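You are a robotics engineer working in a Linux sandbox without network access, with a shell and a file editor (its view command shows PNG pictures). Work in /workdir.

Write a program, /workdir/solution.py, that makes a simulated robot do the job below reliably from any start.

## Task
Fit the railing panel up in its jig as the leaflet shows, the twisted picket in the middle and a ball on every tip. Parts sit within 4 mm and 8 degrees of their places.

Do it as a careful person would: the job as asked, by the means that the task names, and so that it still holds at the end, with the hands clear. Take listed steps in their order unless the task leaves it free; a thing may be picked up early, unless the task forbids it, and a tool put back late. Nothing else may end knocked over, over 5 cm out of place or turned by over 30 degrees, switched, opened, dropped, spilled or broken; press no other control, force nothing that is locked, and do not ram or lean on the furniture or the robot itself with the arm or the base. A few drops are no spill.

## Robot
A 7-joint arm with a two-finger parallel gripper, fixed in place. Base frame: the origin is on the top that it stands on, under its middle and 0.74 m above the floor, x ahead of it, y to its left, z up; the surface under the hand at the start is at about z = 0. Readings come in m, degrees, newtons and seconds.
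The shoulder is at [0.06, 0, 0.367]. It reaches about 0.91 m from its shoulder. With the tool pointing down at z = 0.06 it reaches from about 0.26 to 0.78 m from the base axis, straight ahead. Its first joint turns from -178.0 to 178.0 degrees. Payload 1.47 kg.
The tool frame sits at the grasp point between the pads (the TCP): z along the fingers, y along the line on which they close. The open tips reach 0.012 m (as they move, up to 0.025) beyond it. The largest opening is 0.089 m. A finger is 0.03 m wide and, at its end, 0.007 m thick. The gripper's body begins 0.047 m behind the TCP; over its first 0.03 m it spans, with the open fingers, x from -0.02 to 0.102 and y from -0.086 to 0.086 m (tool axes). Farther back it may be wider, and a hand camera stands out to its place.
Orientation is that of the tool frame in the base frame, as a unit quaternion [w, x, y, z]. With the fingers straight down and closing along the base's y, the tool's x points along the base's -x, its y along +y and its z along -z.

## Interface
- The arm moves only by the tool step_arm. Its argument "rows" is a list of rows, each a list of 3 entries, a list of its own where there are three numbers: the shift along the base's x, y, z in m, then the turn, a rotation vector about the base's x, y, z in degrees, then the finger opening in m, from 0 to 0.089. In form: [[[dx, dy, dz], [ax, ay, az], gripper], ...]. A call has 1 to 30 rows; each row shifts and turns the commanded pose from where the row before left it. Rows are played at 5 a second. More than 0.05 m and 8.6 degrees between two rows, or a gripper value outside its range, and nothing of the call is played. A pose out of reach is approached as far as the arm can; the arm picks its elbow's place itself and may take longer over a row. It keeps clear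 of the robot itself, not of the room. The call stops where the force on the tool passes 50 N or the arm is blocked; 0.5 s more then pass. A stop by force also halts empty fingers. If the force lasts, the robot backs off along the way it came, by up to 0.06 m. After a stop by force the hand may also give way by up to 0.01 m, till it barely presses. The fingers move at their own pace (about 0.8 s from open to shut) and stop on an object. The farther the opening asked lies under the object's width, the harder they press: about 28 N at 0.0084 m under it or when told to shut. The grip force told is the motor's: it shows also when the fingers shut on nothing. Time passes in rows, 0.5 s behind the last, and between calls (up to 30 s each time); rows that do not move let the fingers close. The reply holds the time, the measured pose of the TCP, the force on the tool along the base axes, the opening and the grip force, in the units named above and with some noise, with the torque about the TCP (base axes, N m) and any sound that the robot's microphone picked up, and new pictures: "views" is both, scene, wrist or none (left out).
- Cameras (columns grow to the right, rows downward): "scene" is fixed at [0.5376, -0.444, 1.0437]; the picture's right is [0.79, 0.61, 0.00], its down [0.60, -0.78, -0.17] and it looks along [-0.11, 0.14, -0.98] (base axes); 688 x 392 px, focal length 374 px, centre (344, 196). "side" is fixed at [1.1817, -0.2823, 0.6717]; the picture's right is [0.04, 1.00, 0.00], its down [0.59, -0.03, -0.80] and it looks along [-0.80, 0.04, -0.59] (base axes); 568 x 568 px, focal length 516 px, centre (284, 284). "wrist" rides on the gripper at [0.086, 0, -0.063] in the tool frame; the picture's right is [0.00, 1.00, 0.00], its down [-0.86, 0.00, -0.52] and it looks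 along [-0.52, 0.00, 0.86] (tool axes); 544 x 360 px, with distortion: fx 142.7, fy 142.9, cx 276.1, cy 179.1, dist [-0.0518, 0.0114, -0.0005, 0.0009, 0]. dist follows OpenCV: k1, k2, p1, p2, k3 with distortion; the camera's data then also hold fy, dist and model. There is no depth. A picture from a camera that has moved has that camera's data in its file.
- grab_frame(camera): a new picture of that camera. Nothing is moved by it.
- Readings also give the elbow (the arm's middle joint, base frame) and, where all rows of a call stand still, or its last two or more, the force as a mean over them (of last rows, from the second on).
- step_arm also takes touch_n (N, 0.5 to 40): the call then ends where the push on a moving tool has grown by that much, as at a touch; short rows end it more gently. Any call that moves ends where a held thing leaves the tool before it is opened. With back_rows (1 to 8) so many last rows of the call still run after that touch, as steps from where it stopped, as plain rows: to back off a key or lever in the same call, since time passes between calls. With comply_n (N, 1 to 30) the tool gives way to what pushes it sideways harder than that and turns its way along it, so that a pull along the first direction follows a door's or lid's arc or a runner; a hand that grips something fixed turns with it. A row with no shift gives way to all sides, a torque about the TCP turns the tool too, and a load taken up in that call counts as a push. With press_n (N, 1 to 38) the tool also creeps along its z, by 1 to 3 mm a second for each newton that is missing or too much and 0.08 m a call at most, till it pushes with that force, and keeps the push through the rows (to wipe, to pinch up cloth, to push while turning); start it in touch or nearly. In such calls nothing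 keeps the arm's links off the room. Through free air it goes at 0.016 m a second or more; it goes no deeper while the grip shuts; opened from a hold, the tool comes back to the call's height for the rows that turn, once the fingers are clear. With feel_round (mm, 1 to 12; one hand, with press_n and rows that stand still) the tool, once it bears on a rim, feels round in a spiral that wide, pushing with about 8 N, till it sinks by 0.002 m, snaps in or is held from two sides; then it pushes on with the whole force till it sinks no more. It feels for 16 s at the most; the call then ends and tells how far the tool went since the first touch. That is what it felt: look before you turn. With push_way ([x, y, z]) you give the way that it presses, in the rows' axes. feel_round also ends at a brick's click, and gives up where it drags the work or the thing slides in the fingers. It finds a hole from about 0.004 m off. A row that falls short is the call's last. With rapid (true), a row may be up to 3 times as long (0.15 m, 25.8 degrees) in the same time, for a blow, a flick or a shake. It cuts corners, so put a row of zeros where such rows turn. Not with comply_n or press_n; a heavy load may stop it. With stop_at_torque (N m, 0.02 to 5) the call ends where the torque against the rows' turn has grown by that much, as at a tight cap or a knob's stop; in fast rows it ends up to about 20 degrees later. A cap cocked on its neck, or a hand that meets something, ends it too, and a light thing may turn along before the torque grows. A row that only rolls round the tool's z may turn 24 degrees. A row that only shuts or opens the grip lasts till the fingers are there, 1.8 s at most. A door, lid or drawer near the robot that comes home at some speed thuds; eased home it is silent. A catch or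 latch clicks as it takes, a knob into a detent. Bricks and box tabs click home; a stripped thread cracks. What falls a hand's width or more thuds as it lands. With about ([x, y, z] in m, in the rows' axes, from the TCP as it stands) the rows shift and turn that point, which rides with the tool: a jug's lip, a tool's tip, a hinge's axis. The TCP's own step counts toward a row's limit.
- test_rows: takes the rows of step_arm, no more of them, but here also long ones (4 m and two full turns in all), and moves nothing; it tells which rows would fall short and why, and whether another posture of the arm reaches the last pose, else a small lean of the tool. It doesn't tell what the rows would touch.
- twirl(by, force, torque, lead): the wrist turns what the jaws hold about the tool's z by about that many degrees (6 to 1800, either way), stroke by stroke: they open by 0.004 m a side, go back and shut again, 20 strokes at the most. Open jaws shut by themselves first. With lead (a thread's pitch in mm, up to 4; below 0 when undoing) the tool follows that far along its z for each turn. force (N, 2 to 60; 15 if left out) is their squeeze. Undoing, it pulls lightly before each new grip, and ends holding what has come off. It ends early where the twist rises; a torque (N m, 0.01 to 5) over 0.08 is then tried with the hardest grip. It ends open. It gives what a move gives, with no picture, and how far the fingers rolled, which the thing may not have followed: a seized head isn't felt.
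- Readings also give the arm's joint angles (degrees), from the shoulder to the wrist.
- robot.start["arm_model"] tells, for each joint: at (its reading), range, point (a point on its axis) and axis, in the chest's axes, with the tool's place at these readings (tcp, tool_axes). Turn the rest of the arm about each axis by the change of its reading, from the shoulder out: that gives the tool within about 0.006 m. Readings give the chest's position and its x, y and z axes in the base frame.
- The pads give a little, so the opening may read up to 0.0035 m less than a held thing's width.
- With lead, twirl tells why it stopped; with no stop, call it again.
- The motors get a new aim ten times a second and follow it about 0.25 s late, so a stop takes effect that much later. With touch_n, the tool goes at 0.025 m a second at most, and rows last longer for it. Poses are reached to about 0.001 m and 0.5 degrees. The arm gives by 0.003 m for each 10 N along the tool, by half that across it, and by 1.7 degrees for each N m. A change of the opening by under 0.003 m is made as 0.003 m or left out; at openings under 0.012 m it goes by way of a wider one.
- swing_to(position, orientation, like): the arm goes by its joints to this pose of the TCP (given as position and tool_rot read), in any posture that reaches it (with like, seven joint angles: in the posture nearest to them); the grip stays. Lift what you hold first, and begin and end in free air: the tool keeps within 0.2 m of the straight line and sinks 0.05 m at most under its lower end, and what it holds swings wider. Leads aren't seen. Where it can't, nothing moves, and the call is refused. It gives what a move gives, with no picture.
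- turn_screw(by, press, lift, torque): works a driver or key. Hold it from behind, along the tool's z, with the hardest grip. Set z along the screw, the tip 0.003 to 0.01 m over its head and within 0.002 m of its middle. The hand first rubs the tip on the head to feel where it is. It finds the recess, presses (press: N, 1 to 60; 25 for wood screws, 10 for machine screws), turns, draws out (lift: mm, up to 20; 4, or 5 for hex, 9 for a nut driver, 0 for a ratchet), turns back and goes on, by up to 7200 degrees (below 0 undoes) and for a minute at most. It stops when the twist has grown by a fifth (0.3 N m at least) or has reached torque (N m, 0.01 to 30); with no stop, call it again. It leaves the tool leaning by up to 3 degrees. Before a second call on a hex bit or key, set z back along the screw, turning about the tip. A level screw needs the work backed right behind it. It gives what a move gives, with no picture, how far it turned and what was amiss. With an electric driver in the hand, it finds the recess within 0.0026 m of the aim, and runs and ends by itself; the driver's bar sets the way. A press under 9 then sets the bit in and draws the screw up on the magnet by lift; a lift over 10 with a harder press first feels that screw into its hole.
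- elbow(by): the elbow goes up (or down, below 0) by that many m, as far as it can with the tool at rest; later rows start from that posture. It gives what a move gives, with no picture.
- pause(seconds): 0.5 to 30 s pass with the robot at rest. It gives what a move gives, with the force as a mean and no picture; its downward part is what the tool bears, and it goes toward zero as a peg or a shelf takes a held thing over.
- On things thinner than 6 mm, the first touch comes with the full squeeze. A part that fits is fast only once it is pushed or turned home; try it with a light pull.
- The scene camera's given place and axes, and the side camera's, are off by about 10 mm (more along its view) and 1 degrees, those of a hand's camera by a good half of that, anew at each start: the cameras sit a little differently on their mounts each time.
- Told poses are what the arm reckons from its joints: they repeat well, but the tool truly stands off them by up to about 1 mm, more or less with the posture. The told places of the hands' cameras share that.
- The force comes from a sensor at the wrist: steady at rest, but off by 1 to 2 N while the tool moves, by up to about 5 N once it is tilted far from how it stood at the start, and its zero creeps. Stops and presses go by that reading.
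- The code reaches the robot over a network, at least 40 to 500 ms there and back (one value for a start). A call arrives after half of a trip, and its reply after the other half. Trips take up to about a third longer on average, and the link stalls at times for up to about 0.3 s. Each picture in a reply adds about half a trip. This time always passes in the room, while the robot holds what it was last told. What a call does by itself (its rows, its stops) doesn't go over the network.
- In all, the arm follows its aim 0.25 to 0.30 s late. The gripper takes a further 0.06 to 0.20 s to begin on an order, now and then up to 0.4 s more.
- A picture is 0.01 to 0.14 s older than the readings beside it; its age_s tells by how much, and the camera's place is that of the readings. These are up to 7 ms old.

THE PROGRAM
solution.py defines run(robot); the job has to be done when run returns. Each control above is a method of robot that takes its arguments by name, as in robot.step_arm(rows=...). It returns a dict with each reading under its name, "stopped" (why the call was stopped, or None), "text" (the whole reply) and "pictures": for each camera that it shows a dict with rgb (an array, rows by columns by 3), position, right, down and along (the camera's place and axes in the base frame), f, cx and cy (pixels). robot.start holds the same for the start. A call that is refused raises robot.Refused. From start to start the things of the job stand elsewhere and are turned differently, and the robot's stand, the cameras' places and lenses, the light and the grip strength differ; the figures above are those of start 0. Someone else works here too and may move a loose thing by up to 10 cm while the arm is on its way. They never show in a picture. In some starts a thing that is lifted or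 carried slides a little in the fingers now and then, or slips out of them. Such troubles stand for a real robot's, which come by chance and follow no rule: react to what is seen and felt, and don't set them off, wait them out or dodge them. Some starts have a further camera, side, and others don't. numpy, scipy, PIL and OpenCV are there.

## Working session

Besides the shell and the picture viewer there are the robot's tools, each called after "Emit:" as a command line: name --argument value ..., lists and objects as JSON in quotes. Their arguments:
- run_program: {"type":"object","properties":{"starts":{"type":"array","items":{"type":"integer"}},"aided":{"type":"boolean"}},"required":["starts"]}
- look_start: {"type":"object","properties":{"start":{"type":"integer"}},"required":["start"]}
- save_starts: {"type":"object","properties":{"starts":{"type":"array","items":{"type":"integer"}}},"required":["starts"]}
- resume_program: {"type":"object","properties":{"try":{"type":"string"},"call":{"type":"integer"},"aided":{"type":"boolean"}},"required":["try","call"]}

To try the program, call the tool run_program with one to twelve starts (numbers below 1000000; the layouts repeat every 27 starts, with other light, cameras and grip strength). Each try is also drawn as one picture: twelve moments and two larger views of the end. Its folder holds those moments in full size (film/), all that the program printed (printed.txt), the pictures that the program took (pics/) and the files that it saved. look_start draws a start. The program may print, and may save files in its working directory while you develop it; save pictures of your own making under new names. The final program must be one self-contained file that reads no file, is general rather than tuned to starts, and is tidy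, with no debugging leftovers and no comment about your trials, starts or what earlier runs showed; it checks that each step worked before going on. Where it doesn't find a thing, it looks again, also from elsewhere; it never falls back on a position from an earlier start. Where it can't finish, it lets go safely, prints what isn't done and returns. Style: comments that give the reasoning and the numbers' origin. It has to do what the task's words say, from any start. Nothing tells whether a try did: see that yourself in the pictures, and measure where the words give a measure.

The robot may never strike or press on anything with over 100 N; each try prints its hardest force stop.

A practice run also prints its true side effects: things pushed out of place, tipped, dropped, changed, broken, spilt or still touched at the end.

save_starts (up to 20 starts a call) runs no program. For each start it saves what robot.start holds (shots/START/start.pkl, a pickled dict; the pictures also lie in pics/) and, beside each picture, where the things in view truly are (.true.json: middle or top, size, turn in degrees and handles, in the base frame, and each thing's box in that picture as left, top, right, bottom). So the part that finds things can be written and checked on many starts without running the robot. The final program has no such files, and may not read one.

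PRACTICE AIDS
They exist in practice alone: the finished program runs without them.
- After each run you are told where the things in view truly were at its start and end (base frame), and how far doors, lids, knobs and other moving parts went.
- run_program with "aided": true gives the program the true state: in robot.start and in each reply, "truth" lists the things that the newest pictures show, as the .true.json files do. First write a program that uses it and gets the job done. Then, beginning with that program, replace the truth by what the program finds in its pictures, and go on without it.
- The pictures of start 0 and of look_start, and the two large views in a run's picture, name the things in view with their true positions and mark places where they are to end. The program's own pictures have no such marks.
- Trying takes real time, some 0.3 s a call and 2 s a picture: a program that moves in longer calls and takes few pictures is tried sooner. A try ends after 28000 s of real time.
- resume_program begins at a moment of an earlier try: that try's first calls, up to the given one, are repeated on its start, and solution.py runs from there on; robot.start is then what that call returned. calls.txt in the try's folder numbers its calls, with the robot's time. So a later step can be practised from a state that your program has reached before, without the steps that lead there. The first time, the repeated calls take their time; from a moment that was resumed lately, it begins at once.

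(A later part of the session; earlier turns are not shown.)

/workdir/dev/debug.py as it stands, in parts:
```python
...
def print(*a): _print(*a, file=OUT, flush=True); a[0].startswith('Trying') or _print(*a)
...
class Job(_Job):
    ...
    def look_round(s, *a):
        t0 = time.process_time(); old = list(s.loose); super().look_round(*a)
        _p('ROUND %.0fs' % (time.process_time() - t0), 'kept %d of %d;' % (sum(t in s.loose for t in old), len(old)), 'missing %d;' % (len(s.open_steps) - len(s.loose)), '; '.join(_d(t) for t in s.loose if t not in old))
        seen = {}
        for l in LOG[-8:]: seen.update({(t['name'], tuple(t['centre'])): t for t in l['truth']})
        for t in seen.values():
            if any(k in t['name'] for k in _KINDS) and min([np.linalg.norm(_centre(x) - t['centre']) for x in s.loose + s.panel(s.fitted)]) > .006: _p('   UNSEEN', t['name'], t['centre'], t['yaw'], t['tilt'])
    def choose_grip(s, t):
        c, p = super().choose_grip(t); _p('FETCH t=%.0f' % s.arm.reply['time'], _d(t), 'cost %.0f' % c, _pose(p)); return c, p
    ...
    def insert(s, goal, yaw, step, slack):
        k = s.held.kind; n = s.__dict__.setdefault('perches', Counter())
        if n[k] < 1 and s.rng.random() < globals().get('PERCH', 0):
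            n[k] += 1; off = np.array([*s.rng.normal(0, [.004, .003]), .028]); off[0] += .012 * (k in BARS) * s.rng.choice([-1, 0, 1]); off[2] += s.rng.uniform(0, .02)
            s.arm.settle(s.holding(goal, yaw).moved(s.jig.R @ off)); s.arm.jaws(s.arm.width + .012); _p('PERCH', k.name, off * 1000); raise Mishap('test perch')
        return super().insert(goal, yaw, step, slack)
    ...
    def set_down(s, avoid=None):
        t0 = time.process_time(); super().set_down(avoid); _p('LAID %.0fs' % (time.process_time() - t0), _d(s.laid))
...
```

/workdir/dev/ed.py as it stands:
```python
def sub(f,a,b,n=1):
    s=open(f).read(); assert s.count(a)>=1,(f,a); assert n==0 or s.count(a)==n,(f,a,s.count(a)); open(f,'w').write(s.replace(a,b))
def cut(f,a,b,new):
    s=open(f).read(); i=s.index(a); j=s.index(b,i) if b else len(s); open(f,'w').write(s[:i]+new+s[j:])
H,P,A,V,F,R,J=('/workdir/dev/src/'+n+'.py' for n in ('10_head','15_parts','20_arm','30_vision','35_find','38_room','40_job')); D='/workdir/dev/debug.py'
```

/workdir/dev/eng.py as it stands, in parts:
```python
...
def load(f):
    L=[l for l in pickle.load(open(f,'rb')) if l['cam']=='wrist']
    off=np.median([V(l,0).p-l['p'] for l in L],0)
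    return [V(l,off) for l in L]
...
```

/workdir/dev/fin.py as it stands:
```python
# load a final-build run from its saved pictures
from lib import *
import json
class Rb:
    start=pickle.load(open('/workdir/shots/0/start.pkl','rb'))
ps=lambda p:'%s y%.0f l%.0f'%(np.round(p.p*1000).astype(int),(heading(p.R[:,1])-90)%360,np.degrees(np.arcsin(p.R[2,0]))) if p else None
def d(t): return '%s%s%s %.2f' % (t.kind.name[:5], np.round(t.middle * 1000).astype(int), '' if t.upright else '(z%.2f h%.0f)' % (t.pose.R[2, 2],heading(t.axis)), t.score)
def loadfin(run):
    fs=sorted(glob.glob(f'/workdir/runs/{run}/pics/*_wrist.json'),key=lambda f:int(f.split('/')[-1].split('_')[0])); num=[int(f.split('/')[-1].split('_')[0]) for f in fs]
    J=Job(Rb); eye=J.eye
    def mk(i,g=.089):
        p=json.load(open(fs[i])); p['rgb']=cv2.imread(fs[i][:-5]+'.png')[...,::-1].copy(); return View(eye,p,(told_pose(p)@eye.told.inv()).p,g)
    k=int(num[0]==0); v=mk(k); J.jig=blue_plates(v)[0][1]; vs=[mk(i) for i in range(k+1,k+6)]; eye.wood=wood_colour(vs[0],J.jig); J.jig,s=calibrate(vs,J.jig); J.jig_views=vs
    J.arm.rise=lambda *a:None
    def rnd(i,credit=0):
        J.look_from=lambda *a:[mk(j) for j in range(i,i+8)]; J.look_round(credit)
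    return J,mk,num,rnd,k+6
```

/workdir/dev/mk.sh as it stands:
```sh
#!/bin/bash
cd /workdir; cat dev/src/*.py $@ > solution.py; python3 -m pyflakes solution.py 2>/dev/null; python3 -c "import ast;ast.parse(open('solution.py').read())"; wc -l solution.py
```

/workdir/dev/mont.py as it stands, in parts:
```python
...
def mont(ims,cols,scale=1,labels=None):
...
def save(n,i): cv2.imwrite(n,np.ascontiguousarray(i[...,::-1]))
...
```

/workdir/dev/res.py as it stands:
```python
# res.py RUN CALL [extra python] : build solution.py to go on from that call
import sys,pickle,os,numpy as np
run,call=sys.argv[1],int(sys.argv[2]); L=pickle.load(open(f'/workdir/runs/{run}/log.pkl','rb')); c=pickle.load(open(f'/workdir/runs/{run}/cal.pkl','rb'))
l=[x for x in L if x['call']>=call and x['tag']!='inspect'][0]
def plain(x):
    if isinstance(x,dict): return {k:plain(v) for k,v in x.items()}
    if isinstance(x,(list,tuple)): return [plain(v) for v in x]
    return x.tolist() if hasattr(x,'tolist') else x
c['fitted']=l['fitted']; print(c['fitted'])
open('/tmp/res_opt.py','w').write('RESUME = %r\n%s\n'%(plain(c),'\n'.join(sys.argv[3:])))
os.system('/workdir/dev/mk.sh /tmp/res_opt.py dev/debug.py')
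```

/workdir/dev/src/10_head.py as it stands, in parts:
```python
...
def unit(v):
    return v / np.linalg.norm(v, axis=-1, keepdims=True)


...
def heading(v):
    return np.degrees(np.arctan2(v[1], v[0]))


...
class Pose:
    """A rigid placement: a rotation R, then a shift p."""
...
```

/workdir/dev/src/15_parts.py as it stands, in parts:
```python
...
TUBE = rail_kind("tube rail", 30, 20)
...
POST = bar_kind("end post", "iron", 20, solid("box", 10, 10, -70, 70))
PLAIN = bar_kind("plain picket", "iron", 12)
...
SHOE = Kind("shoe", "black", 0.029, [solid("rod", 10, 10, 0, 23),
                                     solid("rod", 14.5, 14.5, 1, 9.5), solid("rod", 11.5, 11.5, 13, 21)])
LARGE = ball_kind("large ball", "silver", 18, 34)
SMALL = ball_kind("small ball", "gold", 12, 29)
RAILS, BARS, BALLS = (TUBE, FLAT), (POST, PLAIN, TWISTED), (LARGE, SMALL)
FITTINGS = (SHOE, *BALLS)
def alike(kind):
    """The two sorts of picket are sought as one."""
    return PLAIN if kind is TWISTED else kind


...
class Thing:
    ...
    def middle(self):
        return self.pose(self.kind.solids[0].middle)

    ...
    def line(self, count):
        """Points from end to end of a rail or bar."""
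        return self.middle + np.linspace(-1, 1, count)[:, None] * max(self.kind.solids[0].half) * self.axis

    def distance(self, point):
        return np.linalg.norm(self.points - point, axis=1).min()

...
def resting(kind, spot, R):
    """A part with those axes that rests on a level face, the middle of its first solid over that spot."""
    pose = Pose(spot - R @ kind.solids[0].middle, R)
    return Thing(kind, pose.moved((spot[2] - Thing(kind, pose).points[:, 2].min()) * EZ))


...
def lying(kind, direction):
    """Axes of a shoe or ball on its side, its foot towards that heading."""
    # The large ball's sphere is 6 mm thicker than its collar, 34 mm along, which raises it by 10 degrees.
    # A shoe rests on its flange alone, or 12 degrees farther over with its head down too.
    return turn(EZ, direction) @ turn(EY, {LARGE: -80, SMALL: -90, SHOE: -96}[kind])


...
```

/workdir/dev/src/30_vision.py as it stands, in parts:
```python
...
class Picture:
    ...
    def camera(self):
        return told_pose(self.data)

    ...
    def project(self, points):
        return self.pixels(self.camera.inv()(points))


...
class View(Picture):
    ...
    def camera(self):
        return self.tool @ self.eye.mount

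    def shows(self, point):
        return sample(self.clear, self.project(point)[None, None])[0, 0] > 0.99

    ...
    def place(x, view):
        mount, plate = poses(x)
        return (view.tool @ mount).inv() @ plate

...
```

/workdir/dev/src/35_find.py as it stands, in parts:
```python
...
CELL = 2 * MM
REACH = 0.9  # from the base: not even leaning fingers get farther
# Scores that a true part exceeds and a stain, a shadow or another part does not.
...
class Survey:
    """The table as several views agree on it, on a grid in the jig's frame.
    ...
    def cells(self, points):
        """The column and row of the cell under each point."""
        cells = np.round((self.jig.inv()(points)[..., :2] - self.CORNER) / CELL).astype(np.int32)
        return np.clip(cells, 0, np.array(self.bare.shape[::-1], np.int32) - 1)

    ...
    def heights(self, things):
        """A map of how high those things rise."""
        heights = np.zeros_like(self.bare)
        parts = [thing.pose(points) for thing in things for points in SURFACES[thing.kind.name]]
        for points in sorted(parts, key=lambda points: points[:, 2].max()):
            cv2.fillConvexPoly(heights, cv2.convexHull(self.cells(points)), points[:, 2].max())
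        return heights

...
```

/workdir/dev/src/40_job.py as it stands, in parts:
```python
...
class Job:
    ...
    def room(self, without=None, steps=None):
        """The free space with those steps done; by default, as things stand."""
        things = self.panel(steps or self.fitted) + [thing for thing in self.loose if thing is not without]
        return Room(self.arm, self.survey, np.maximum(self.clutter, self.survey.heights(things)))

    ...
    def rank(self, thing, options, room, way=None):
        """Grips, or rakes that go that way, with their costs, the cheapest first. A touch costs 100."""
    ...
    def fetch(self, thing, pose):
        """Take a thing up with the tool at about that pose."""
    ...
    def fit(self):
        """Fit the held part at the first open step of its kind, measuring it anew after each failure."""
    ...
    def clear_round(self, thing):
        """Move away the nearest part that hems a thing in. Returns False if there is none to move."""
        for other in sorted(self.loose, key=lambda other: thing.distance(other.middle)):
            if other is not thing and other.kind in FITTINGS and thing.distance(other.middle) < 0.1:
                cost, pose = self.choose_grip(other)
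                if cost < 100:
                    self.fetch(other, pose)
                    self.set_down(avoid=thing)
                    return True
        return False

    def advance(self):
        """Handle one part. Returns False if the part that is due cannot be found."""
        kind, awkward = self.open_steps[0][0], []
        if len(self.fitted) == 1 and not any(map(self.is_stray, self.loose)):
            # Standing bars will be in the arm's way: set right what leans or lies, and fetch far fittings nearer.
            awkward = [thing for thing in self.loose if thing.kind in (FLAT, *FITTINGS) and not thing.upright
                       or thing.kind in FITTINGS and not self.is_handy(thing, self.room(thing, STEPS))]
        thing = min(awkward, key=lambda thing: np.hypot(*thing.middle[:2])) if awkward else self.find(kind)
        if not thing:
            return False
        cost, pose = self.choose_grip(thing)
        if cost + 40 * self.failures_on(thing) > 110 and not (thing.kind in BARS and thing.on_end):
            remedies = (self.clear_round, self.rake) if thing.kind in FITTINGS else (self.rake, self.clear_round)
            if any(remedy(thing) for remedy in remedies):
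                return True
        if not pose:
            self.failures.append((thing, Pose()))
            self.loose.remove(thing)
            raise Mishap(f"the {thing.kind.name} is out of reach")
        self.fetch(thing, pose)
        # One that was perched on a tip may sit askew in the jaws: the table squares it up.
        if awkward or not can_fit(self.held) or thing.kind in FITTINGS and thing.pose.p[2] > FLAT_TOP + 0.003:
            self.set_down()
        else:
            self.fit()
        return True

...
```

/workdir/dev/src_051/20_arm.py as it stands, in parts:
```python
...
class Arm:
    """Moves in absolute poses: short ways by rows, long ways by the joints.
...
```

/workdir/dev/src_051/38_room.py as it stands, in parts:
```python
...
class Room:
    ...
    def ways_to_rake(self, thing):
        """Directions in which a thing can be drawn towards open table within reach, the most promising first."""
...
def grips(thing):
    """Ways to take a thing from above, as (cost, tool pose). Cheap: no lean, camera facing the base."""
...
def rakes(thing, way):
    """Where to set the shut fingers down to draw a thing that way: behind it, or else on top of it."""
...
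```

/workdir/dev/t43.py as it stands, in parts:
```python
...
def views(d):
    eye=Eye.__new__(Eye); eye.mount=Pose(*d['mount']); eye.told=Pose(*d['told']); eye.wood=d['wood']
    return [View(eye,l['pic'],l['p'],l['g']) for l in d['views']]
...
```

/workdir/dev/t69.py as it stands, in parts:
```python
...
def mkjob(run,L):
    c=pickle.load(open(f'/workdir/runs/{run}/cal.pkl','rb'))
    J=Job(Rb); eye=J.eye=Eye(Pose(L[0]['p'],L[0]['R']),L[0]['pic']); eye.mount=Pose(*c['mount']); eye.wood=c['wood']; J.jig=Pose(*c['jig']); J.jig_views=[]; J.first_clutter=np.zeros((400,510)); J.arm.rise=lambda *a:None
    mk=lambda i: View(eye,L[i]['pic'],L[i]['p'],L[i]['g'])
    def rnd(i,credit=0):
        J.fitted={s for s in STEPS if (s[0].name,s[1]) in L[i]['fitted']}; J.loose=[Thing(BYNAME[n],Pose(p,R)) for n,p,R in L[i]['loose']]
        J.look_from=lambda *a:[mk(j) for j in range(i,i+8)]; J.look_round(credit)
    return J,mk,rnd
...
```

```bash
cd /workdir/dev; export OMP_NUM_THREADS=1; cat lib.py | head -20; python3 - <<'E'
import sys; sys.path.insert(0,'/workdir/dev')
from ed import *
sub(F,"REACH = 0.9  # from the base: not even leaning fingers get farther","REACH = 0.93  # from the base: not even the tips of leaning fingers get farther")
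E
./mk.sh; cat > t74.py <<'E'
from t69 import *
L=pickle.load(open('/tmp/l239.pkl','rb'))
J,mk,rnd=mkjob('053_start239',L)
c=pickle.load(open('/workdir/runs/053_start239/cal.pkl','rb'))
class R2: start=dict(Rb.start,**c['start'])
J.arm=Arm(R2); J.arm.first_pose=Pose(*c['first']); J.arm.rise=lambda *a:None
rnd(21); print('; '.join(d(t) for t in J.loose if t.kind in FITTINGS))
t=max(J.loose,key=lambda t:np.hypot(*t.middle[:2])); room=J.room(without=t)
u=unit(t.middle*[1,1,0]); print(d(t))
for kind,R,nm in ((LARGE,np.eye(3),'stand'),(SMALL,np.eye(3),'stand'),(SHOE,np.eye(3),'stand'),(LARGE,lying(LARGE,70),'lie'),(SMALL,lying(SMALL,70),'lie'),(SMALL,lying(SMALL,-20),'lie rad'),(SMALL,lying(SMALL,160),'lie rad')):
  for r in (.87,.88,.89,.90,.91,.92):
    x=resting(kind,r*u,R); cst,p=J.rank(x,grips(x),room)[0]
    rk=[(cost+20*i,pose,way) for i,way in enumerate(room.ways_to_rake(x)) for cost,pose in J.rank(x,rakes(x,way),room,way)[:1]]
    b=min(rk,key=lambda o:o[0])
    print(kind.name,nm,r,'grip %.0f'%cst,ps(p),'rake %.0f'%b[0],ps(b[1]),'%.0f'%heading(b[2]))
E
python3 t74.py
```

```text
import glob,pickle,sys,time
sys.path.insert(0,'/workdir/dev')
from mont import mont,save
for f in sorted(glob.glob('/workdir/dev/src/*.py')): exec(compile(open(f).read(),f,'exec'))
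np.set_printoptions(suppress=True,linewidth=170,precision=1)
KINDS={'tube':TUBE,'flat':FLAT,'post':POST,'plain':PLAIN,'twisted':TWISTED,'shoe':SHOE,'large':LARGE,'small':SMALL}
def truth(l):
    out=[]
    for t in l['truth']:
        for k,K in KINDS.items():
            if k in t['name']:
                c=np.array(t['centre'],float)
                if K in(SHOE,LARGE,SMALL) and t['tilt']<20: c[2]-=t['size'][2]/2
                th=Thing(K,Pose(c,turn(EZ,t['yaw']))); th.t=t; out.append(th)
    return out
def loadrun(run,cal=True):
    L=pickle.load(open(f'/workdir/runs/{run}/log.pkl','rb')); eye=Eye(Pose(L[0]['p'],L[0]['R']),L[0]['pic'])
    mk=lambda l: View(eye,l['pic'],l['p'],l['g'])
    v=mk(L[0]); jig=blue_plates(v)[0][1]; eye.wood=wood_colour(v,jig); j0=jig
    if cal: jig,s=calibrate([mk(l) for l in L if l['tag'] in('survey','cal')][:11],jig); print(run,'jig',j0.p*1000,jig.p*1000,'%.2f'%heading(jig.R[:,0]),'mount',(eye.mount.p-eye.told.p)*1000,rotvec(eye.mount.R@eye.told.R.T)*10,'sup %.2f'%s)
2000 solution.py
shoe[ 772 -364   11] 1.08; shoe[ 656 -365   11] 1.08; small[ 723 -224   29] 1.08; large[ 671 -311   35] 1.04; small[ 636 -201   29] 1.02; small[ 837 -215   12](z0.00 h-28) 0.98
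small[ 837 -215   12](z0.00 h-28) 0.98
large ball stand 0.87 grip 35 [ 847 -218   37] y166 l35 rake 25 [ 850 -229   39] y150 l50 150
large ball stand 0.88 grip 42 [ 857 -220   38] y166 l42 rake 25 [ 860 -232   39] y150 l50 150
large ball stand 0.89 grip 136 [ 866 -223   38] y166 l42 rake 50 [ 851 -223   79] y150 l50 150
large ball stand 0.9 grip 1022 [ 875 -225   35] y166 l22 rake 50 [ 860 -226   79] y150 l50 150
large ball stand 0.91 grip 1016 [ 884 -227   35] y166 l16 rake 50 [ 872 -234   79] y180 l50 180
large ball stand 0.92 grip 1016 [ 893 -230   35] y166 l16 rake 126 [ 880 -231   79] y150 l50 150
small ball stand 0.87 grip 35 [ 847 -218   32] y166 l35 rake 25 [ 845 -226   39] y150 l50 150
small ball stand 0.88 grip 42 [ 857 -220   33] y166 l42 rake 25 [ 855 -229   39] y150 l50 150
small ball stand 0.89 grip 58 [ 862 -222   38] y166 l42 rake 49 [ 864 -231   39] y150 l50 150
small ball stand 0.9 grip 1016 [ 874 -225   30] y166 l16 rake 50 [ 860 -226   68] y150 l50 150
small ball stand 0.91 grip 1022 [ 884 -227   30] y166 l22 rake 68 [ 872 -234   68] y180 l50 180
small ball stand 0.92 grip 1028 [ 895 -230   31] y166 l28 rake 1018 [ 905 -236   41] y180 l35 180
shoe stand 0.87 grip 35 [ 837 -215   29] y166 l35 rake 25 [ 847 -227   39] y150 l50 150
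shoe stand 0.88 grip 35 [ 846 -218   29] y166 l35 rake 25 [ 857 -230   39] y150 l50 150
shoe stand 0.89 grip 42 [ 855 -220   29] y166 l42 rake 50 [ 851 -223   50] y150 l50 150
shoe stand 0.9 grip 51 [ 857 -220   38] y166 l42 rake 50 [ 860 -226   50] y150 l50 150
shoe stand 0.91 grip 147 [ 866 -223   38] y166 l42 rake 107 [ 870 -228   50] y150 l50 150
shoe stand 0.92 grip 1022 [ 888 -228   29] y166 l22 rake 1018 [ 908 -236   41] y180 l35 180
large ball lie 0.87 grip 63 [ 845 -208   28] y160 l35 rake 42 [ 836 -220   65] y130 l35 130
large ball lie 0.88 grip 79 [ 847 -208   37] y160 l42 rake 25 [ 862 -230   39] y160 l50 160
large ball lie 0.89 grip 272 [ 858 -211   37] y160 l35 rake 50 [ 851 -225   63] y160 l50 160
large ball lie 0.9 grip 279 [ 866 -212   37] y160 l42 rake 50 [ 861 -227   63] y160 l50 160
large ball lie 0.91 grip 1050 [ 884 -218   28] y160 l22 rake 50 [ 870 -230   63] y160 l50 160
large ball lie 0.92 grip 1059 [ 890 -219   37] y160 l22 rake 1018 [ 908 -243   41] y160 l35 160
small ball lie 0.87 grip 63 [ 840 -207   29] y160 l35 rake 25 [ 842 -226   39] y130 l50 130
small ball lie 0.88 grip 72 [ 844 -207   38] y160 l35 rake 25 [ 856 -228   39] y160 l50 160
small ball lie 0.89 grip 139 [ 850 -208   38] y160 l42 rake 48 [ 866 -230   39] y160 l50 160
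small ball lie 0.9 grip 209 [ 860 -211   38] y160 l42 rake 50 [ 861 -227   51] y160 l50 160
small ball lie 0.91 grip 1050 [ 881 -217   29] y160 l22 rake 67 [ 870 -230   51] y160 l50 160
small ball lie 0.92 grip 1041 [ 890 -224   37] y100 l16 rake 1018 [ 902 -240   41] y160 l35 160
small ball lie rad 0.87 grip 36 [ 837 -215   29] y160 l35 rake 45 [ 863 -231   39] y160 l50 160
small ball lie rad 0.88 grip 36 [ 847 -217   29] y160 l35 rake 42 [ 848 -225   53] y160 l35 160
small ball lie rad 0.89 grip 43 [ 855 -219   29] y160 l42 rake 50 [ 851 -225   51] y160 l50 160
small ball lie rad 0.9 grip 52 [ 857 -219   38] y160 l42 rake 50 [ 861 -227   51] y160 l50 160
small ball lie rad 0.91 grip 1029 [ 877 -225   29] y160 l28 rake 67 [ 870 -230   51] y160 l50 160
small ball lie rad 0.92 grip 1023 [ 888 -228   29] y160 l22 rake 1025 [ 911 -244   39] y160 l50 160
small ball lie rad 0.87 grip 36 [ 837 -215   29] y160 l35 rake 25 [ 842 -226   39] y130 l50 130
small ball lie rad 0.88 grip 36 [ 847 -217   29] y160 l35 rake 25 [ 856 -228   39] y160 l50 160
small ball lie rad 0.89 grip 43 [ 855 -219   29] y160 l42 rake 48 [ 866 -230   39] y160 l50 160
small ball lie rad 0.9 grip 52 [ 857 -219   38] y160 l42 rake 50 [ 861 -227   51] y160 l50 160
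small ball lie rad 0.91 grip 1029 [ 877 -225   29] y160 l28 rake 67 [ 870 -230   51] y160 l50 160
small ball lie rad 0.92 grip 1023 [ 888 -228   29] y160 l22 rake 1018 [ 902 -240   41] y160 l35 160
```

```bash
cd /workdir/dev; export OMP_NUM_THREADS=1; cat mont.py; cat > t75.py <<'E'
from t69 import *
L=pickle.load(open('/tmp/l239.pkl','rb'))
J,mk,rnd=mkjob('053_start239',L)
print([(i,l['tag']) for i,l in enumerate(L) if i>16])
_f=Survey.fittings
def f(s,*a):
    r=_f(s,*a)
    for t in r: print('   cand',d(t))
    return r
Survey.fittings=f
rnd(21)
p=np.array([.848,-.327,.034]); ims=[]
for v in J.survey.views[:5]:
    uv=v.project(p[None])[0]; print(v.shows(p),uv,v.camera.p*1000)
for i in range(21,26):
    im=L[i]['pic']['rgb'].copy(); ims.append(im)
save('/tmp/a.png',mont(ims,3))
E
python3 t75.py
```

```text
import sys,pickle,cv2,numpy as np
def mont(ims,cols,scale=1,labels=None):
    out=[]
    for k,i in enumerate(ims):
        i=cv2.resize(np.ascontiguousarray(i),None,fx=scale,fy=scale,interpolation=cv2.INTER_CUBIC)
        if labels: cv2.putText(i,str(labels[k]),(5,20),0,0.6,(255,255,0),2)
        out.append(i)
    h=max(i.shape[0] for i in out); w=max(i.shape[1] for i in out)
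    out=[np.pad(i,((0,h-i.shape[0]),(0,w-i.shape[1]),(0,0))) for i in out]
    while len(out)%cols: out.append(np.zeros_like(out[0]))
    return np.vstack([np.hstack(out[i:i+cols]) for i in range(0,len(out),cols)])
def save(n,i): cv2.imwrite(n,np.ascontiguousarray(i[...,::-1]))
if __name__=='__main__':
    L=pickle.load(open(sys.argv[1],'rb')); idx=eval(sys.argv[2])
    save(sys.argv[5] if len(sys.argv)>5 else 'v/a.png',mont([L[i]['pic']['rgb'] for i in idx],int(sys.argv[3]),float(sys.argv[4]),[f"{i} {L[i]['tag']}" for i in idx]))
[(17, 'measure'), (18, 'inspect'), (19, 'approach'), (20, 'approach'), (21, 'look_round'), (22, 'look_round'), (23, 'look_round'), (24, 'look_round'), (25, 'look_round'), (26, 'look_round'), (27, 'look_round'), (28, 'look_round'), (29, 'approach'), (30, 'approach'), (31, 'fetch')]
   cand large[ 402 -302   18](z0.17 h-173) 0.59
   cand large[ 850 -326   34] 0.66
   cand large[ 460 -292   34] 0.33
   cand large[ 261 -306   34] 0.27
   cand large[  21 -104   18](z0.17 h-175) 0.46
   cand large[ 399 -293   41] 0.43
   cand large[ 463 -293   42] 0.36
   cand large[ 262 -239   26](z0.17 h137) 0.37
False [270.    3.4] [ 534.1 -341.8  390.4]
True [319.1 101.4] [ 696.1 -222.4  395.8]
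True [237.6 101.6] [ 696.1 -422.1  395.6]
True [221.4 143.7] [ 712.8 -308.2  391.2]
True [117.3 159.8] [ 433.5 -348.6  390.6]
```

View /tmp/a.png

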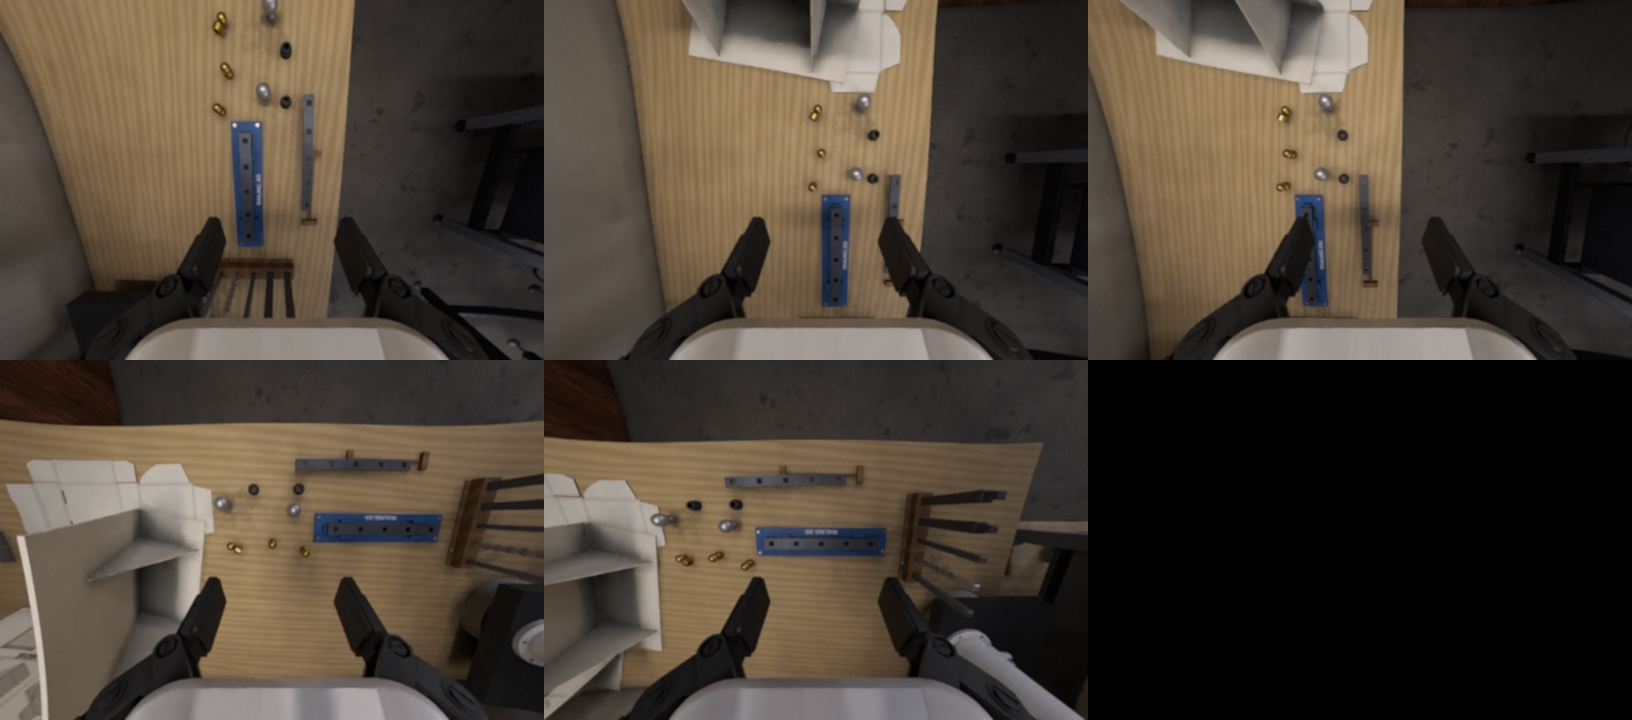

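```bash
cd /workdir/dev; export OMP_NUM_THREADS=1; cp -r src src_053; python3 - <<'E'
import sys; sys.path.insert(0,'/workdir/dev')
from ed import *
sub(J,'''            # Standing bars will be in the arm's way: set right what leans or lies, and fetch far fittings nearer.
''','''            # Standing bars will be in the arm's way: set right what leans or lies, and fetch far fittings nearer.
            if len(self.loose) < len(self.open_steps):
                self.look_round(credit=0.08)
''')
sub(J,'''        """Move away the nearest part that hems a thing in. Returns False if there is none to move."""
        for other in sorted(self.loose, key=lambda other: thing.distance(other.middle)):
            if other is not thing and other.kind in FITTINGS and thing.distance(other.middle) < 0.1:
                cost, pose = self.choose_grip(other)
                if cost < 100:
                    self.fetch(other, pose)
                    self.set_down(avoid=thing)
                    return True
        return False
''','''        """Move away the nearest part that hems a thing in. Returns False if there is none to move.

        A standing bar goes to its hole, since it would not be safe on end anywhere else.
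        """
        for other in sorted(self.loose, key=lambda other: thing.distance(other.middle)):
            standing = other.kind in BARS and other.upright and (TUBE, 0) in self.fitted
            if other is not thing and (standing or other.kind in FITTINGS) and thing.distance(other.middle) < 0.12:
                cost, pose = self.choose_grip(other)
                if cost < 100:
                    self.fetch(other, pose)
                    if standing:
                        self.fit()
                    else:
                        self.set_down(avoid=thing)
                    return True
        return False
''')
E
grep -n "ROUND\|UNSEEN\|FETCH\|Trying\|Stopped\|PERCH" ../runs/053_start242/dbg.txt | cut -c1-220 | sed -n 1,60p
```

```text
3:[c33 v13] ROUND 28s kept 0 of 0; missing 0; plain[ 170 -274  96] 0.87; end p[ 170 -374  99] 0.85; end p[ 169 -324  98] 0.80; plain[ 170 -174  95] 0.70; twist[ 170 -223  95] 0.70; flat [ 397 -476  4] 0.88; tube [ 409 -3
4:[c33 v13] FETCH t=60 tube [ 409 -348  10] 0.85 cost 5 [ 409 -348   25] y185 l0
10:Trying again: the held thing left the tool; the commanded pose is now the measured one
15:[c73 v27] ROUND 21s kept 12 of 13; missing 0; tube [ 430 -265  23](z0.00 h178) 0.87; flat [ 397 -476  4] 0.87
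16:[c73 v27] FETCH t=159 tube [ 430 -265  23](z0.00 h178) 0.87 cost 3 [ 430 -265   46] y178 l0
24:[c91 v30] FETCH t=211 tube [ 430 -332  10] 1.00 cost 14 [ 430 -332   34] y180 l0
30:[c105 v34] PERCH tube rail [-4.2  1.1 31.4]
31:Trying again: test perch
35:[c134 v43] ROUND 20s kept 12 of 13; missing 0; flat [ 397 -476  4] 0.89; tube [ 425 -264  26] 0.67
36:[c134 v43] FETCH t=288 tube [ 425 -264  26] 0.67 cost 3 [ 425 -264   39] y180 l0
44:[c156 v48] FETCH t=347 large[ 658 -308  36] 1.01 cost 0 [ 658 -308   36] y155 l0
50:Trying again: the held thing left the tool; the commanded pose is now the measured one
51:[c189 v59] ROUND 11s kept 12 of 12; missing 0; large[ 589 -479  19](z0.17 h50) 0.88
52:[c189 v59] FETCH t=403 large[ 589 -479  19](z0.17 h50) 0.88 cost 23 [ 589 -479   27] y200 l8
60:[c207 v62] FETCH t=448 large[ 470 -384  18](z0.17 h-120) 1.00 cost 0 [ 470 -384   27] y240 l55
62:Trying again: out of reach, approached as far as the arm can
63:[c232 v71] ROUND 10s kept 12 of 12; missing 0; large[ 474 -384  19](z0.17 h-93) 0.84
64:[c232 v71] FETCH t=494 large[ 474 -384  19](z0.17 h-93) 0.84 cost 5 [ 474 -384   25] y87 l0
72:[c247 v74] FETCH t=532 large[ 510 -364  18](z0.17 h-150) 1.00 cost 0 [ 511 -364   27] y210 l55
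80:[c265 v77] FETCH t=565 end p[ 169 -324  98] 0.84 cost 73 [ 170 -324  164] y0 l0
89:[c292 v82] FETCH t=616 end p[ 170 -374  99] 0.90 cost 0 [ 170 -374  165] y0 l0
96:[c309 v86] PERCH end post [-19.2  -6.   46.4]
97:Trying again: test perch
102:[c339 v97] ROUND 14s kept 9 of 11; missing 0; plain[ 165 -280  97] 0.67; twist[ 170 -217  96] 0.60; end p[ 119 -242  30](z-0.26 h169) 0.73
103:[c339 v97] FETCH t=698 end p[ 119 -242  30](z-0.26 h169) 0.73 cost inf None
104:Trying again: the end post is out of reach
109:[c370 v108] ROUND 12s kept 11 of 11; missing 0; end p[ 119 -242  30](z-0.26 h169) 0.72
110:[c370 v108] FETCH t=760 end p[ 119 -242  30](z-0.26 h169) 0.72 cost inf None
111:Trying again: the end post is out of reach
116:[c400 v119] ROUND 14s kept 11 of 11; missing 0; end p[ 119 -242  30](z-0.27 h169) 0.57
117:[c400 v119] FETCH t=819 end p[ 119 -242  30](z-0.27 h169) 0.57 cost inf None
118:Trying again: the end post is out of reach
123:[c431 v130] ROUND 14s kept 11 of 11; missing 0; end p[ 119 -243  31](z-0.26 h169) 0.62
124:[c431 v130] FETCH t=882 end p[ 119 -243  31](z-0.26 h169) 0.62 cost inf None
125:Trying again: the end post is out of reach
130:[c462 v141] ROUND 13s kept 11 of 11; missing 0; end p[ 119 -242  29](z-0.26 h169) 0.64
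131:[c462 v141] FETCH t=945 end p[ 119 -242  29](z-0.26 h169) 0.64 cost inf None
132:Trying again: the end post is out of reach
137:[c492 v152] ROUND 14s kept 11 of 11; missing 1; 
138:[c492 v152]    UNSEEN end post [0.119, -0.242, 0.03] 180.0 106
139:[c511 v160] ROUND 13s kept 11 of 11; missing 0; end p[ 119 -242  30](z-0.25 h169) 0.57
140:[c511 v160] FETCH t=1055 end p[ 119 -242  30](z-0.25 h169) 0.57 cost inf None
141:Trying again: the end post is out of reach
146:[c542 v171] ROUND 13s kept 11 of 11; missing 0; end p[ 119 -242  30](z-0.27 h169) 0.57
147:[c542 v171] FETCH t=1116 end p[ 119 -242  30](z-0.27 h169) 0.57 cost inf None
148:Trying again: the end post is out of reach
153:[c572 v182] ROUND 14s kept 11 of 11; missing 1; 
154:[c572 v182]    UNSEEN end post [0.119, -0.242, 0.03] 180.0 106
155:[c591 v190] ROUND 12s kept 11 of 11; missing 0; end p[ 119 -242  30](z-0.26 h169) 0.52
156:[c591 v190] FETCH t=1223 end p[ 119 -242  30](z-0.26 h169) 0.52 cost inf None
157:Trying again: the end post is out of reach
162:[c622 v201] ROUND 13s kept 11 of 11; missing 0; end p[ 120 -242  31](z-0.26 h169) 0.51
163:[c622 v201] FETCH t=1284 end p[ 120 -242  31](z-0.26 h169) 0.51 cost inf None
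164:Trying again: the end post is out of reach
169:[c652 v212] ROUND 14s kept 11 of 11; missing 1; 
170:[c652 v212]    UNSEEN end post [0.119, -0.242, 0.03] 180.0 106
171:[c671 v220] ROUND 13s kept 11 of 11; missing 1; 
172:[c671 v220]    UNSEEN end post [0.119, -0.242, 0.03] 180.0 106
173:[c690 v228] ROUND 13s kept 11 of 11; missing 0; end p[ 119 -242  30](z-0.27 h169) 0.55
174:[c690 v228] FETCH t=1444 end p[ 119 -242  30](z-0.27 h169) 0.55 cost inf None
```

```bash
cd /workdir/dev; export OMP_NUM_THREADS=1; python3 - <<'E'
import sys; sys.path.insert(0,'/workdir/dev')
from ed import *
sub(J,'''        for other in sorted(self.loose, key=lambda other: thing.distance(other.middle)):
            standing = other.kind in BARS and other.upright and (TUBE, 0) in self.fitted
            if other is not thing and (standing or other.kind in FITTINGS) and thing.distance(other.middle) < 0.12:
''','''        gaps = {other: thing.distance(other.middle * [1, 1, 0]) for other in self.loose if other is not thing}
        for other in sorted(gaps, key=gaps.get):
            standing = other.kind in BARS and other.upright and (TUBE, 0) in self.fitted
            if gaps[other] < 0.1 and (standing or other.kind in FITTINGS):
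''')
E
sed -n 318,324p ../runs/053_start242/calls.txt | cut -c1-150; python3 res.py 053_start242 320
```

```text
318 660.4 s swing_to
319 662.0 s step_arm
320 663.0 s step_arm
321 664.7 s step_arm
322 667.2 s swing_to
323 668.2 s step_arm
324 669.8 s swing_to
2148 solution.py
[('tube rail', 0), ('end post', 2)]
```

Emit:
resume_program --try "053_start242" --call 322 --aided true

```text
start 242: the program ran to its end; ended at 2152 s after 602 calls; force stops 0; side effects: none; picture: runs/054_start242/film.png
truly, at the start (base frame, m): punched tube rail middle [0.409, -0.348, 0.01], turned 5.0 degrees; punched flat rail middle [0.396, -0.476, 0.004], turned -1.0 degrees; end post middle [0.17, -0.374, 0.098], turned 0.0 degrees; end post middle [0.17, -0.324, 0.098], turned 0.0 degrees; plain picket middle [0.17, -0.274, 0.094], turned 0.0 degrees; twisted picket middle [0.17, -0.224, 0.094], turned 0.0 degrees; plain picket middle [0.17, -0.174, 0.094], turned 0.0 degrees; cast picket shoe middle [0.623, -0.386, 0.012], turned -25.0 degrees; cast picket shoe middle [0.617, -0.475, 0.012], turned 16.0 degrees; large ball finial middle [0.658, -0.308, 0.026], turned -15.0 degrees; small ball finial middle [0.571, -0.184, 0.02], turned 32.0 degrees; small ball finial middle [0.729, -0.256, 0.02], turned -15.0 degrees; small ball finial middle [0.685, -0.086, 0.02], turned 23.0 degrees; large ball finial middle [0.72, -0.305, 0.026], turned 1.0 degrees
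truly, at the end (base frame, m): punched tube rail middle [0.43, -0.264, 0.018], turned 0.0 degrees; punched flat rail middle [0.396, -0.476, 0.004], turned -1.0 degrees; end post middle [0.119, -0.242, 0.03], turned 180.0 degrees; end post middle [0.56, -0.264, 0.098], turned 0.0 degrees; plain picket middle [0.365, -0.264, 0.098], turned 0.0 degrees; twisted picket middle [0.17, -0.218, 0.094], turned 0.0 degrees; plain picket middle [0.17, -0.174, 0.094], turned 0.0 degrees; cast picket shoe middle [0.623, -0.386, 0.012], turned -25.0 degrees; cast picket shoe middle [0.619, -0.475, 0.012], turned 16.0 degrees; large ball finial middle [0.429, -0.385, 0.026], turned -74.0 degrees; small ball finial middle [0.571, -0.184, 0.02], turned 32.0 degrees; small ball finial middle [0.729, -0.256, 0.02], turned -15.0 degrees; small ball finial middle [0.685, -0.086, 0.02], turned 23.0 degrees; large ball finial middle [0.72, -0.305, 0.026], turned 1.0 degrees
Stopped: the next part is nowhere to be seen
Not fitted: end post, twisted picket, plain picket, shoe, shoe, flat rail, large ball, large ball, small ball, small ball, small ball
```

```bash
cd /workdir/dev; grep -n "ROUND\|UNSEEN\|FETCH\|Trying\|Stopped\|PERCH\|RAKE" ../runs/054_start242/dbg.txt | cut -c1-200 | sed -n 1,40p
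```

```text
2:[c20 v7] ROUND 33s kept 0 of 0; missing 0; plain[ 164 -280  97] 0.71; plain[ 170 -173  96] 0.62; twist[ 170 -217  97] 0.56; flat [ 397 -476  4] 0.88; end p[ 119 -242  30](z-0.27 h169) 0.77; shoe[ 62
3:[c20 v7] FETCH t=701 end p[ 119 -242  30](z-0.27 h169) 0.77 cost inf None
4:[c20 v7] FETCH t=701 plain[ 164 -280  97] 0.71 cost 8 [ 164 -284  163] y0 l8
13:[c45 v12] FETCH t=774 end p[ 119 -242  30](z-0.27 h169) 0.77 cost inf None
14:[c45 v12] FETCH t=774 twist[ 170 -217  97] 0.56 cost 154 [ 170 -215  171] y0 l42
15:[c45 v12] FETCH t=774 plain[ 170 -173  96] 0.62 cost 157 [ 170 -173  162] y0 l42
16:Trying again: the end post is out of reach
17:[c64 v20] ROUND 11s kept 10 of 10; missing 0; end p[ 118 -242  30](z-0.28 h169) 0.74
18:[c64 v20] FETCH t=810 end p[ 118 -242  30](z-0.28 h169) 0.74 cost inf None
19:[c64 v20] FETCH t=810 twist[ 170 -217  97] 0.72 cost 154 [ 170 -215  171] y0 l42
20:[c64 v20] FETCH t=810 plain[ 170 -173  96] 0.73 cost 157 [ 170 -173  162] y0 l42
21:Trying again: the end post is out of reach
22:[c84 v28] ROUND 12s kept 10 of 10; missing 0; end p[ 119 -242  30](z-0.27 h169) 0.68
23:[c84 v28] FETCH t=858 end p[ 119 -242  30](z-0.27 h169) 0.68 cost inf None
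24:[c84 v28] FETCH t=858 twist[ 170 -217  97] 0.74 cost 154 [ 170 -215  171] y0 l42
25:[c84 v28] FETCH t=858 plain[ 170 -173  96] 0.80 cost 157 [ 170 -173  162] y0 l42
26:Trying again: the end post is out of reach
27:[c104 v36] ROUND 11s kept 10 of 10; missing 0; end p[ 119 -242  30](z-0.27 h169) 0.69
28:[c104 v36] FETCH t=908 end p[ 119 -242  30](z-0.27 h169) 0.69 cost inf None
29:[c104 v36] FETCH t=908 twist[ 170 -217  97] 0.77 cost 154 [ 170 -215  171] y0 l42
30:[c104 v36] FETCH t=908 plain[ 170 -173  96] 0.75 cost 157 [ 170 -173  162] y0 l42
31:Trying again: the end post is out of reach
32:[c123 v44] ROUND 12s kept 10 of 10; missing 0; end p[ 118 -241  29](z-0.27 h169) 0.65
33:[c123 v44] FETCH t=954 end p[ 118 -241  29](z-0.27 h169) 0.65 cost inf None
34:[c123 v44] FETCH t=954 twist[ 170 -217  97] 0.72 cost 154 [ 170 -215  171] y0 l42
35:[c123 v44] FETCH t=954 plain[ 170 -173  96] 0.72 cost 157 [ 170 -173  162] y0 l42
36:Trying again: the end post is out of reach
37:[c143 v52] ROUND 12s kept 10 of 10; missing 0; end p[ 119 -243  30](z-0.26 h169) 0.60
38:[c143 v52] FETCH t=1005 end p[ 119 -243  30](z-0.26 h169) 0.60 cost inf None
39:[c143 v52] FETCH t=1005 twist[ 170 -217  97] 0.79 cost 154 [ 170 -215  171] y0 l42
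40:[c143 v52] FETCH t=1005 plain[ 170 -173  96] 0.81 cost 157 [ 170 -173  162] y0 l42
41:Trying again: the end post is out of reach
42:[c163 v60] ROUND 11s kept 10 of 10; missing 0; end p[ 118 -242  30](z-0.27 h169) 0.59
43:[c163 v60] FETCH t=1054 end p[ 118 -242  30](z-0.27 h169) 0.59 cost inf None
44:[c163 v60] FETCH t=1054 twist[ 170 -217  97] 0.76 cost 154 [ 170 -215  171] y0 l42
45:[c163 v60] FETCH t=1054 plain[ 170 -173  96] 0.74 cost 157 [ 170 -173  162] y0 l42
46:Trying again: the end post is out of reach
47:[c182 v68] ROUND 11s kept 10 of 10; missing 0; end p[ 118 -241  29](z-0.27 h169) 0.55
48:[c182 v68] FETCH t=1099 end p[ 118 -241  29](z-0.27 h169) 0.55 cost inf None
49:[c182 v68] FETCH t=1099 twist[ 170 -217  97] 0.73 cost 154 [ 170 -215  171] y0 l42
```

```bash
cd /workdir/dev; export OMP_NUM_THREADS=1; cat > t76.py <<'E'
from t69 import *
L=pickle.load(open('/workdir/runs/054_start242/log.pkl','rb'))[:22]
J,mk,rnd=mkjob('054_start242',L)
c=pickle.load(open('/workdir/runs/054_start242/cal.pkl','rb'))
class R2: start=dict(Rb.start,**c['start'])
J.arm=Arm(R2); J.arm.first_pose=Pose(*c['first']); J.arm.rise=lambda *a:None
rnd(13); print('; '.join(d(t) for t in J.loose if t.kind in BARS))
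t=[t for t in J.loose if t.kind is POST][0]
for b in [b for b in J.loose if alike(b.kind) is PLAIN]:
    print(d(b),[('%.0f'%c_,ps(p)) for c_,p in J.rank(b,grips(b),J.room(without=b))])
J.loose=[x for x in J.loose if alike(x.kind) is not PLAIN]
room=J.room(without=t)
print([('%.0f'%c_,ps(p)) for c_,p in J.rank(t,grips(t),room)[:4]])
for w in room.ways_to_rake(t): r=J.rank(t,rakes(t,w),room,w)[0]; print('rake',w,r[0],ps(r[1]))
S=J.survey; im=np.dstack([np.clip(np.maximum(J.clutter,S.heights(J.loose))/.1,0,1)*255]*3).astype(np.uint8); 
for p in t.line(20): cv2.circle(im,tuple(map(int,S.cells(p))),1,(255,0,0),-1)
save('/tmp/a.png',mont([im[::-1],L[18]['pic']['rgb'],L[20]['pic']['rgb']],3))
E
python3 t76.py
```

```text
twist[ 170 -217   97] 0.75; plain[ 170 -173   96] 0.73; end p[ 118 -242   30](z-0.28 h169) 0.78
twist[ 170 -217   97] 0.75 [('154', '[ 170 -215  171] y0 l42'), ('155', '[ 170 -215  171] y0 l16'), ('161', '[ 170 -215  171] y0 l35'), ('164', '[ 170 -215  171] y0 l22'), ('173', '[ 170 -215  171] y0 l28'), ('1000', '[ 170 -215  171] y0 l0'), ('1008', '[ 170 -215  171] y0 l8')]
plain[ 170 -173   96] 0.73 [('157', '[ 170 -173  162] y0 l42'), ('165', '[ 170 -173  162] y0 l35'), ('167', '[ 170 -173  162] y0 l22'), ('168', '[ 170 -173  162] y0 l28'), ('1000', '[ 170 -173  162] y0 l0'), ('1008', '[ 170 -173  162] y0 l8'), ('1016', '[ 170 -173  162] y0 l16')]
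[('25', '[ 120 -242   43] y169 l-20'), ('34', '[ 123 -242   52] y169 l-20'), ('55', '[ 148 -248   51] y169 l-20'), ('59', '[ 147 -247   51] y349 l16')]
```

View /tmp/a.png

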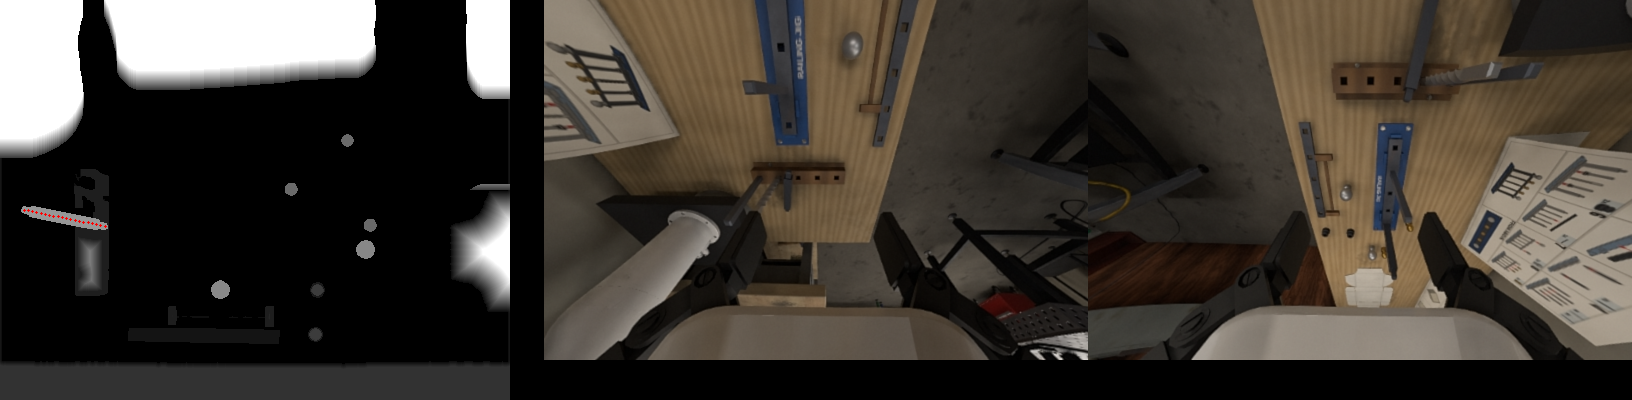

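```bash
cd /workdir/dev; export OMP_NUM_THREADS=1; python3 - <<'E'
import sys; sys.path.insert(0,'/workdir/dev')
from ed import *
sub(J,'''                if cost < 100:
                    self.fetch(other, pose)
                    if standing:
''','''                if cost < (200 if standing else 100):  # The rack is always a tight place.
                    self.fetch(other, pose)
                    if standing:
''')
E
python3 res.py 053_start242 320
```

```text
2148 solution.py
[('tube rail', 0), ('end post', 2)]
```

Emit:
resume_program --try "053_start242" --call 322 --aided true

```text
start 242: the program ran to its end; ended at 2644 s after 897 calls; force stops 0; side effects: none; picture: runs/055_start242/film.png
truly, at the start (base frame, m): punched tube rail middle [0.409, -0.348, 0.01], turned 5.0 degrees; punched flat rail middle [0.396, -0.476, 0.004], turned -1.0 degrees; end post middle [0.17, -0.374, 0.098], turned 0.0 degrees; end post middle [0.17, -0.324, 0.098], turned 0.0 degrees; plain picket middle [0.17, -0.274, 0.094], turned 0.0 degrees; twisted picket middle [0.17, -0.224, 0.094], turned 0.0 degrees; plain picket middle [0.17, -0.174, 0.094], turned 0.0 degrees; cast picket shoe middle [0.623, -0.386, 0.012], turned -25.0 degrees; cast picket shoe middle [0.617, -0.475, 0.012], turned 16.0 degrees; large ball finial middle [0.658, -0.308, 0.026], turned -15.0 degrees; small ball finial middle [0.571, -0.184, 0.02], turned 32.0 degrees; small ball finial middle [0.729, -0.256, 0.02], turned -15.0 degrees; small ball finial middle [0.685, -0.086, 0.02], turned 23.0 degrees; large ball finial middle [0.72, -0.305, 0.026], turned 1.0 degrees
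truly, at the end (base frame, m): punched tube rail middle [0.43, -0.264, 0.018], turned 0.0 degrees; punched flat rail middle [0.396, -0.476, 0.004], turned -1.0 degrees; end post middle [0.216, -0.283, 0.01], turned -180.0 degrees; end post middle [0.561, -0.264, 0.098], turned 0.0 degrees; plain picket middle [0.366, -0.264, 0.098], turned 0.0 degrees; twisted picket middle [0.431, -0.264, 0.098], turned 0.0 degrees; plain picket middle [0.495, -0.264, 0.098], turned 0.0 degrees; cast picket shoe middle [0.623, -0.386, 0.012], turned -25.0 degrees; cast picket shoe middle [0.619, -0.475, 0.012], turned 16.0 degrees; large ball finial middle [0.429, -0.385, 0.026], turned -74.0 degrees; small ball finial middle [0.571, -0.184, 0.02], turned 32.0 degrees; small ball finial middle [0.729, -0.256, 0.02], turned -15.0 degrees; small ball finial middle [0.685, -0.086, 0.02], turned 23.0 degrees; large ball finial middle [0.72, -0.305, 0.026], turned 1.0 degrees
Stopped: the next part is nowhere to be seen
Not fitted: end post, shoe, shoe, flat rail, large ball, large ball, small ball, small ball, small ball
```

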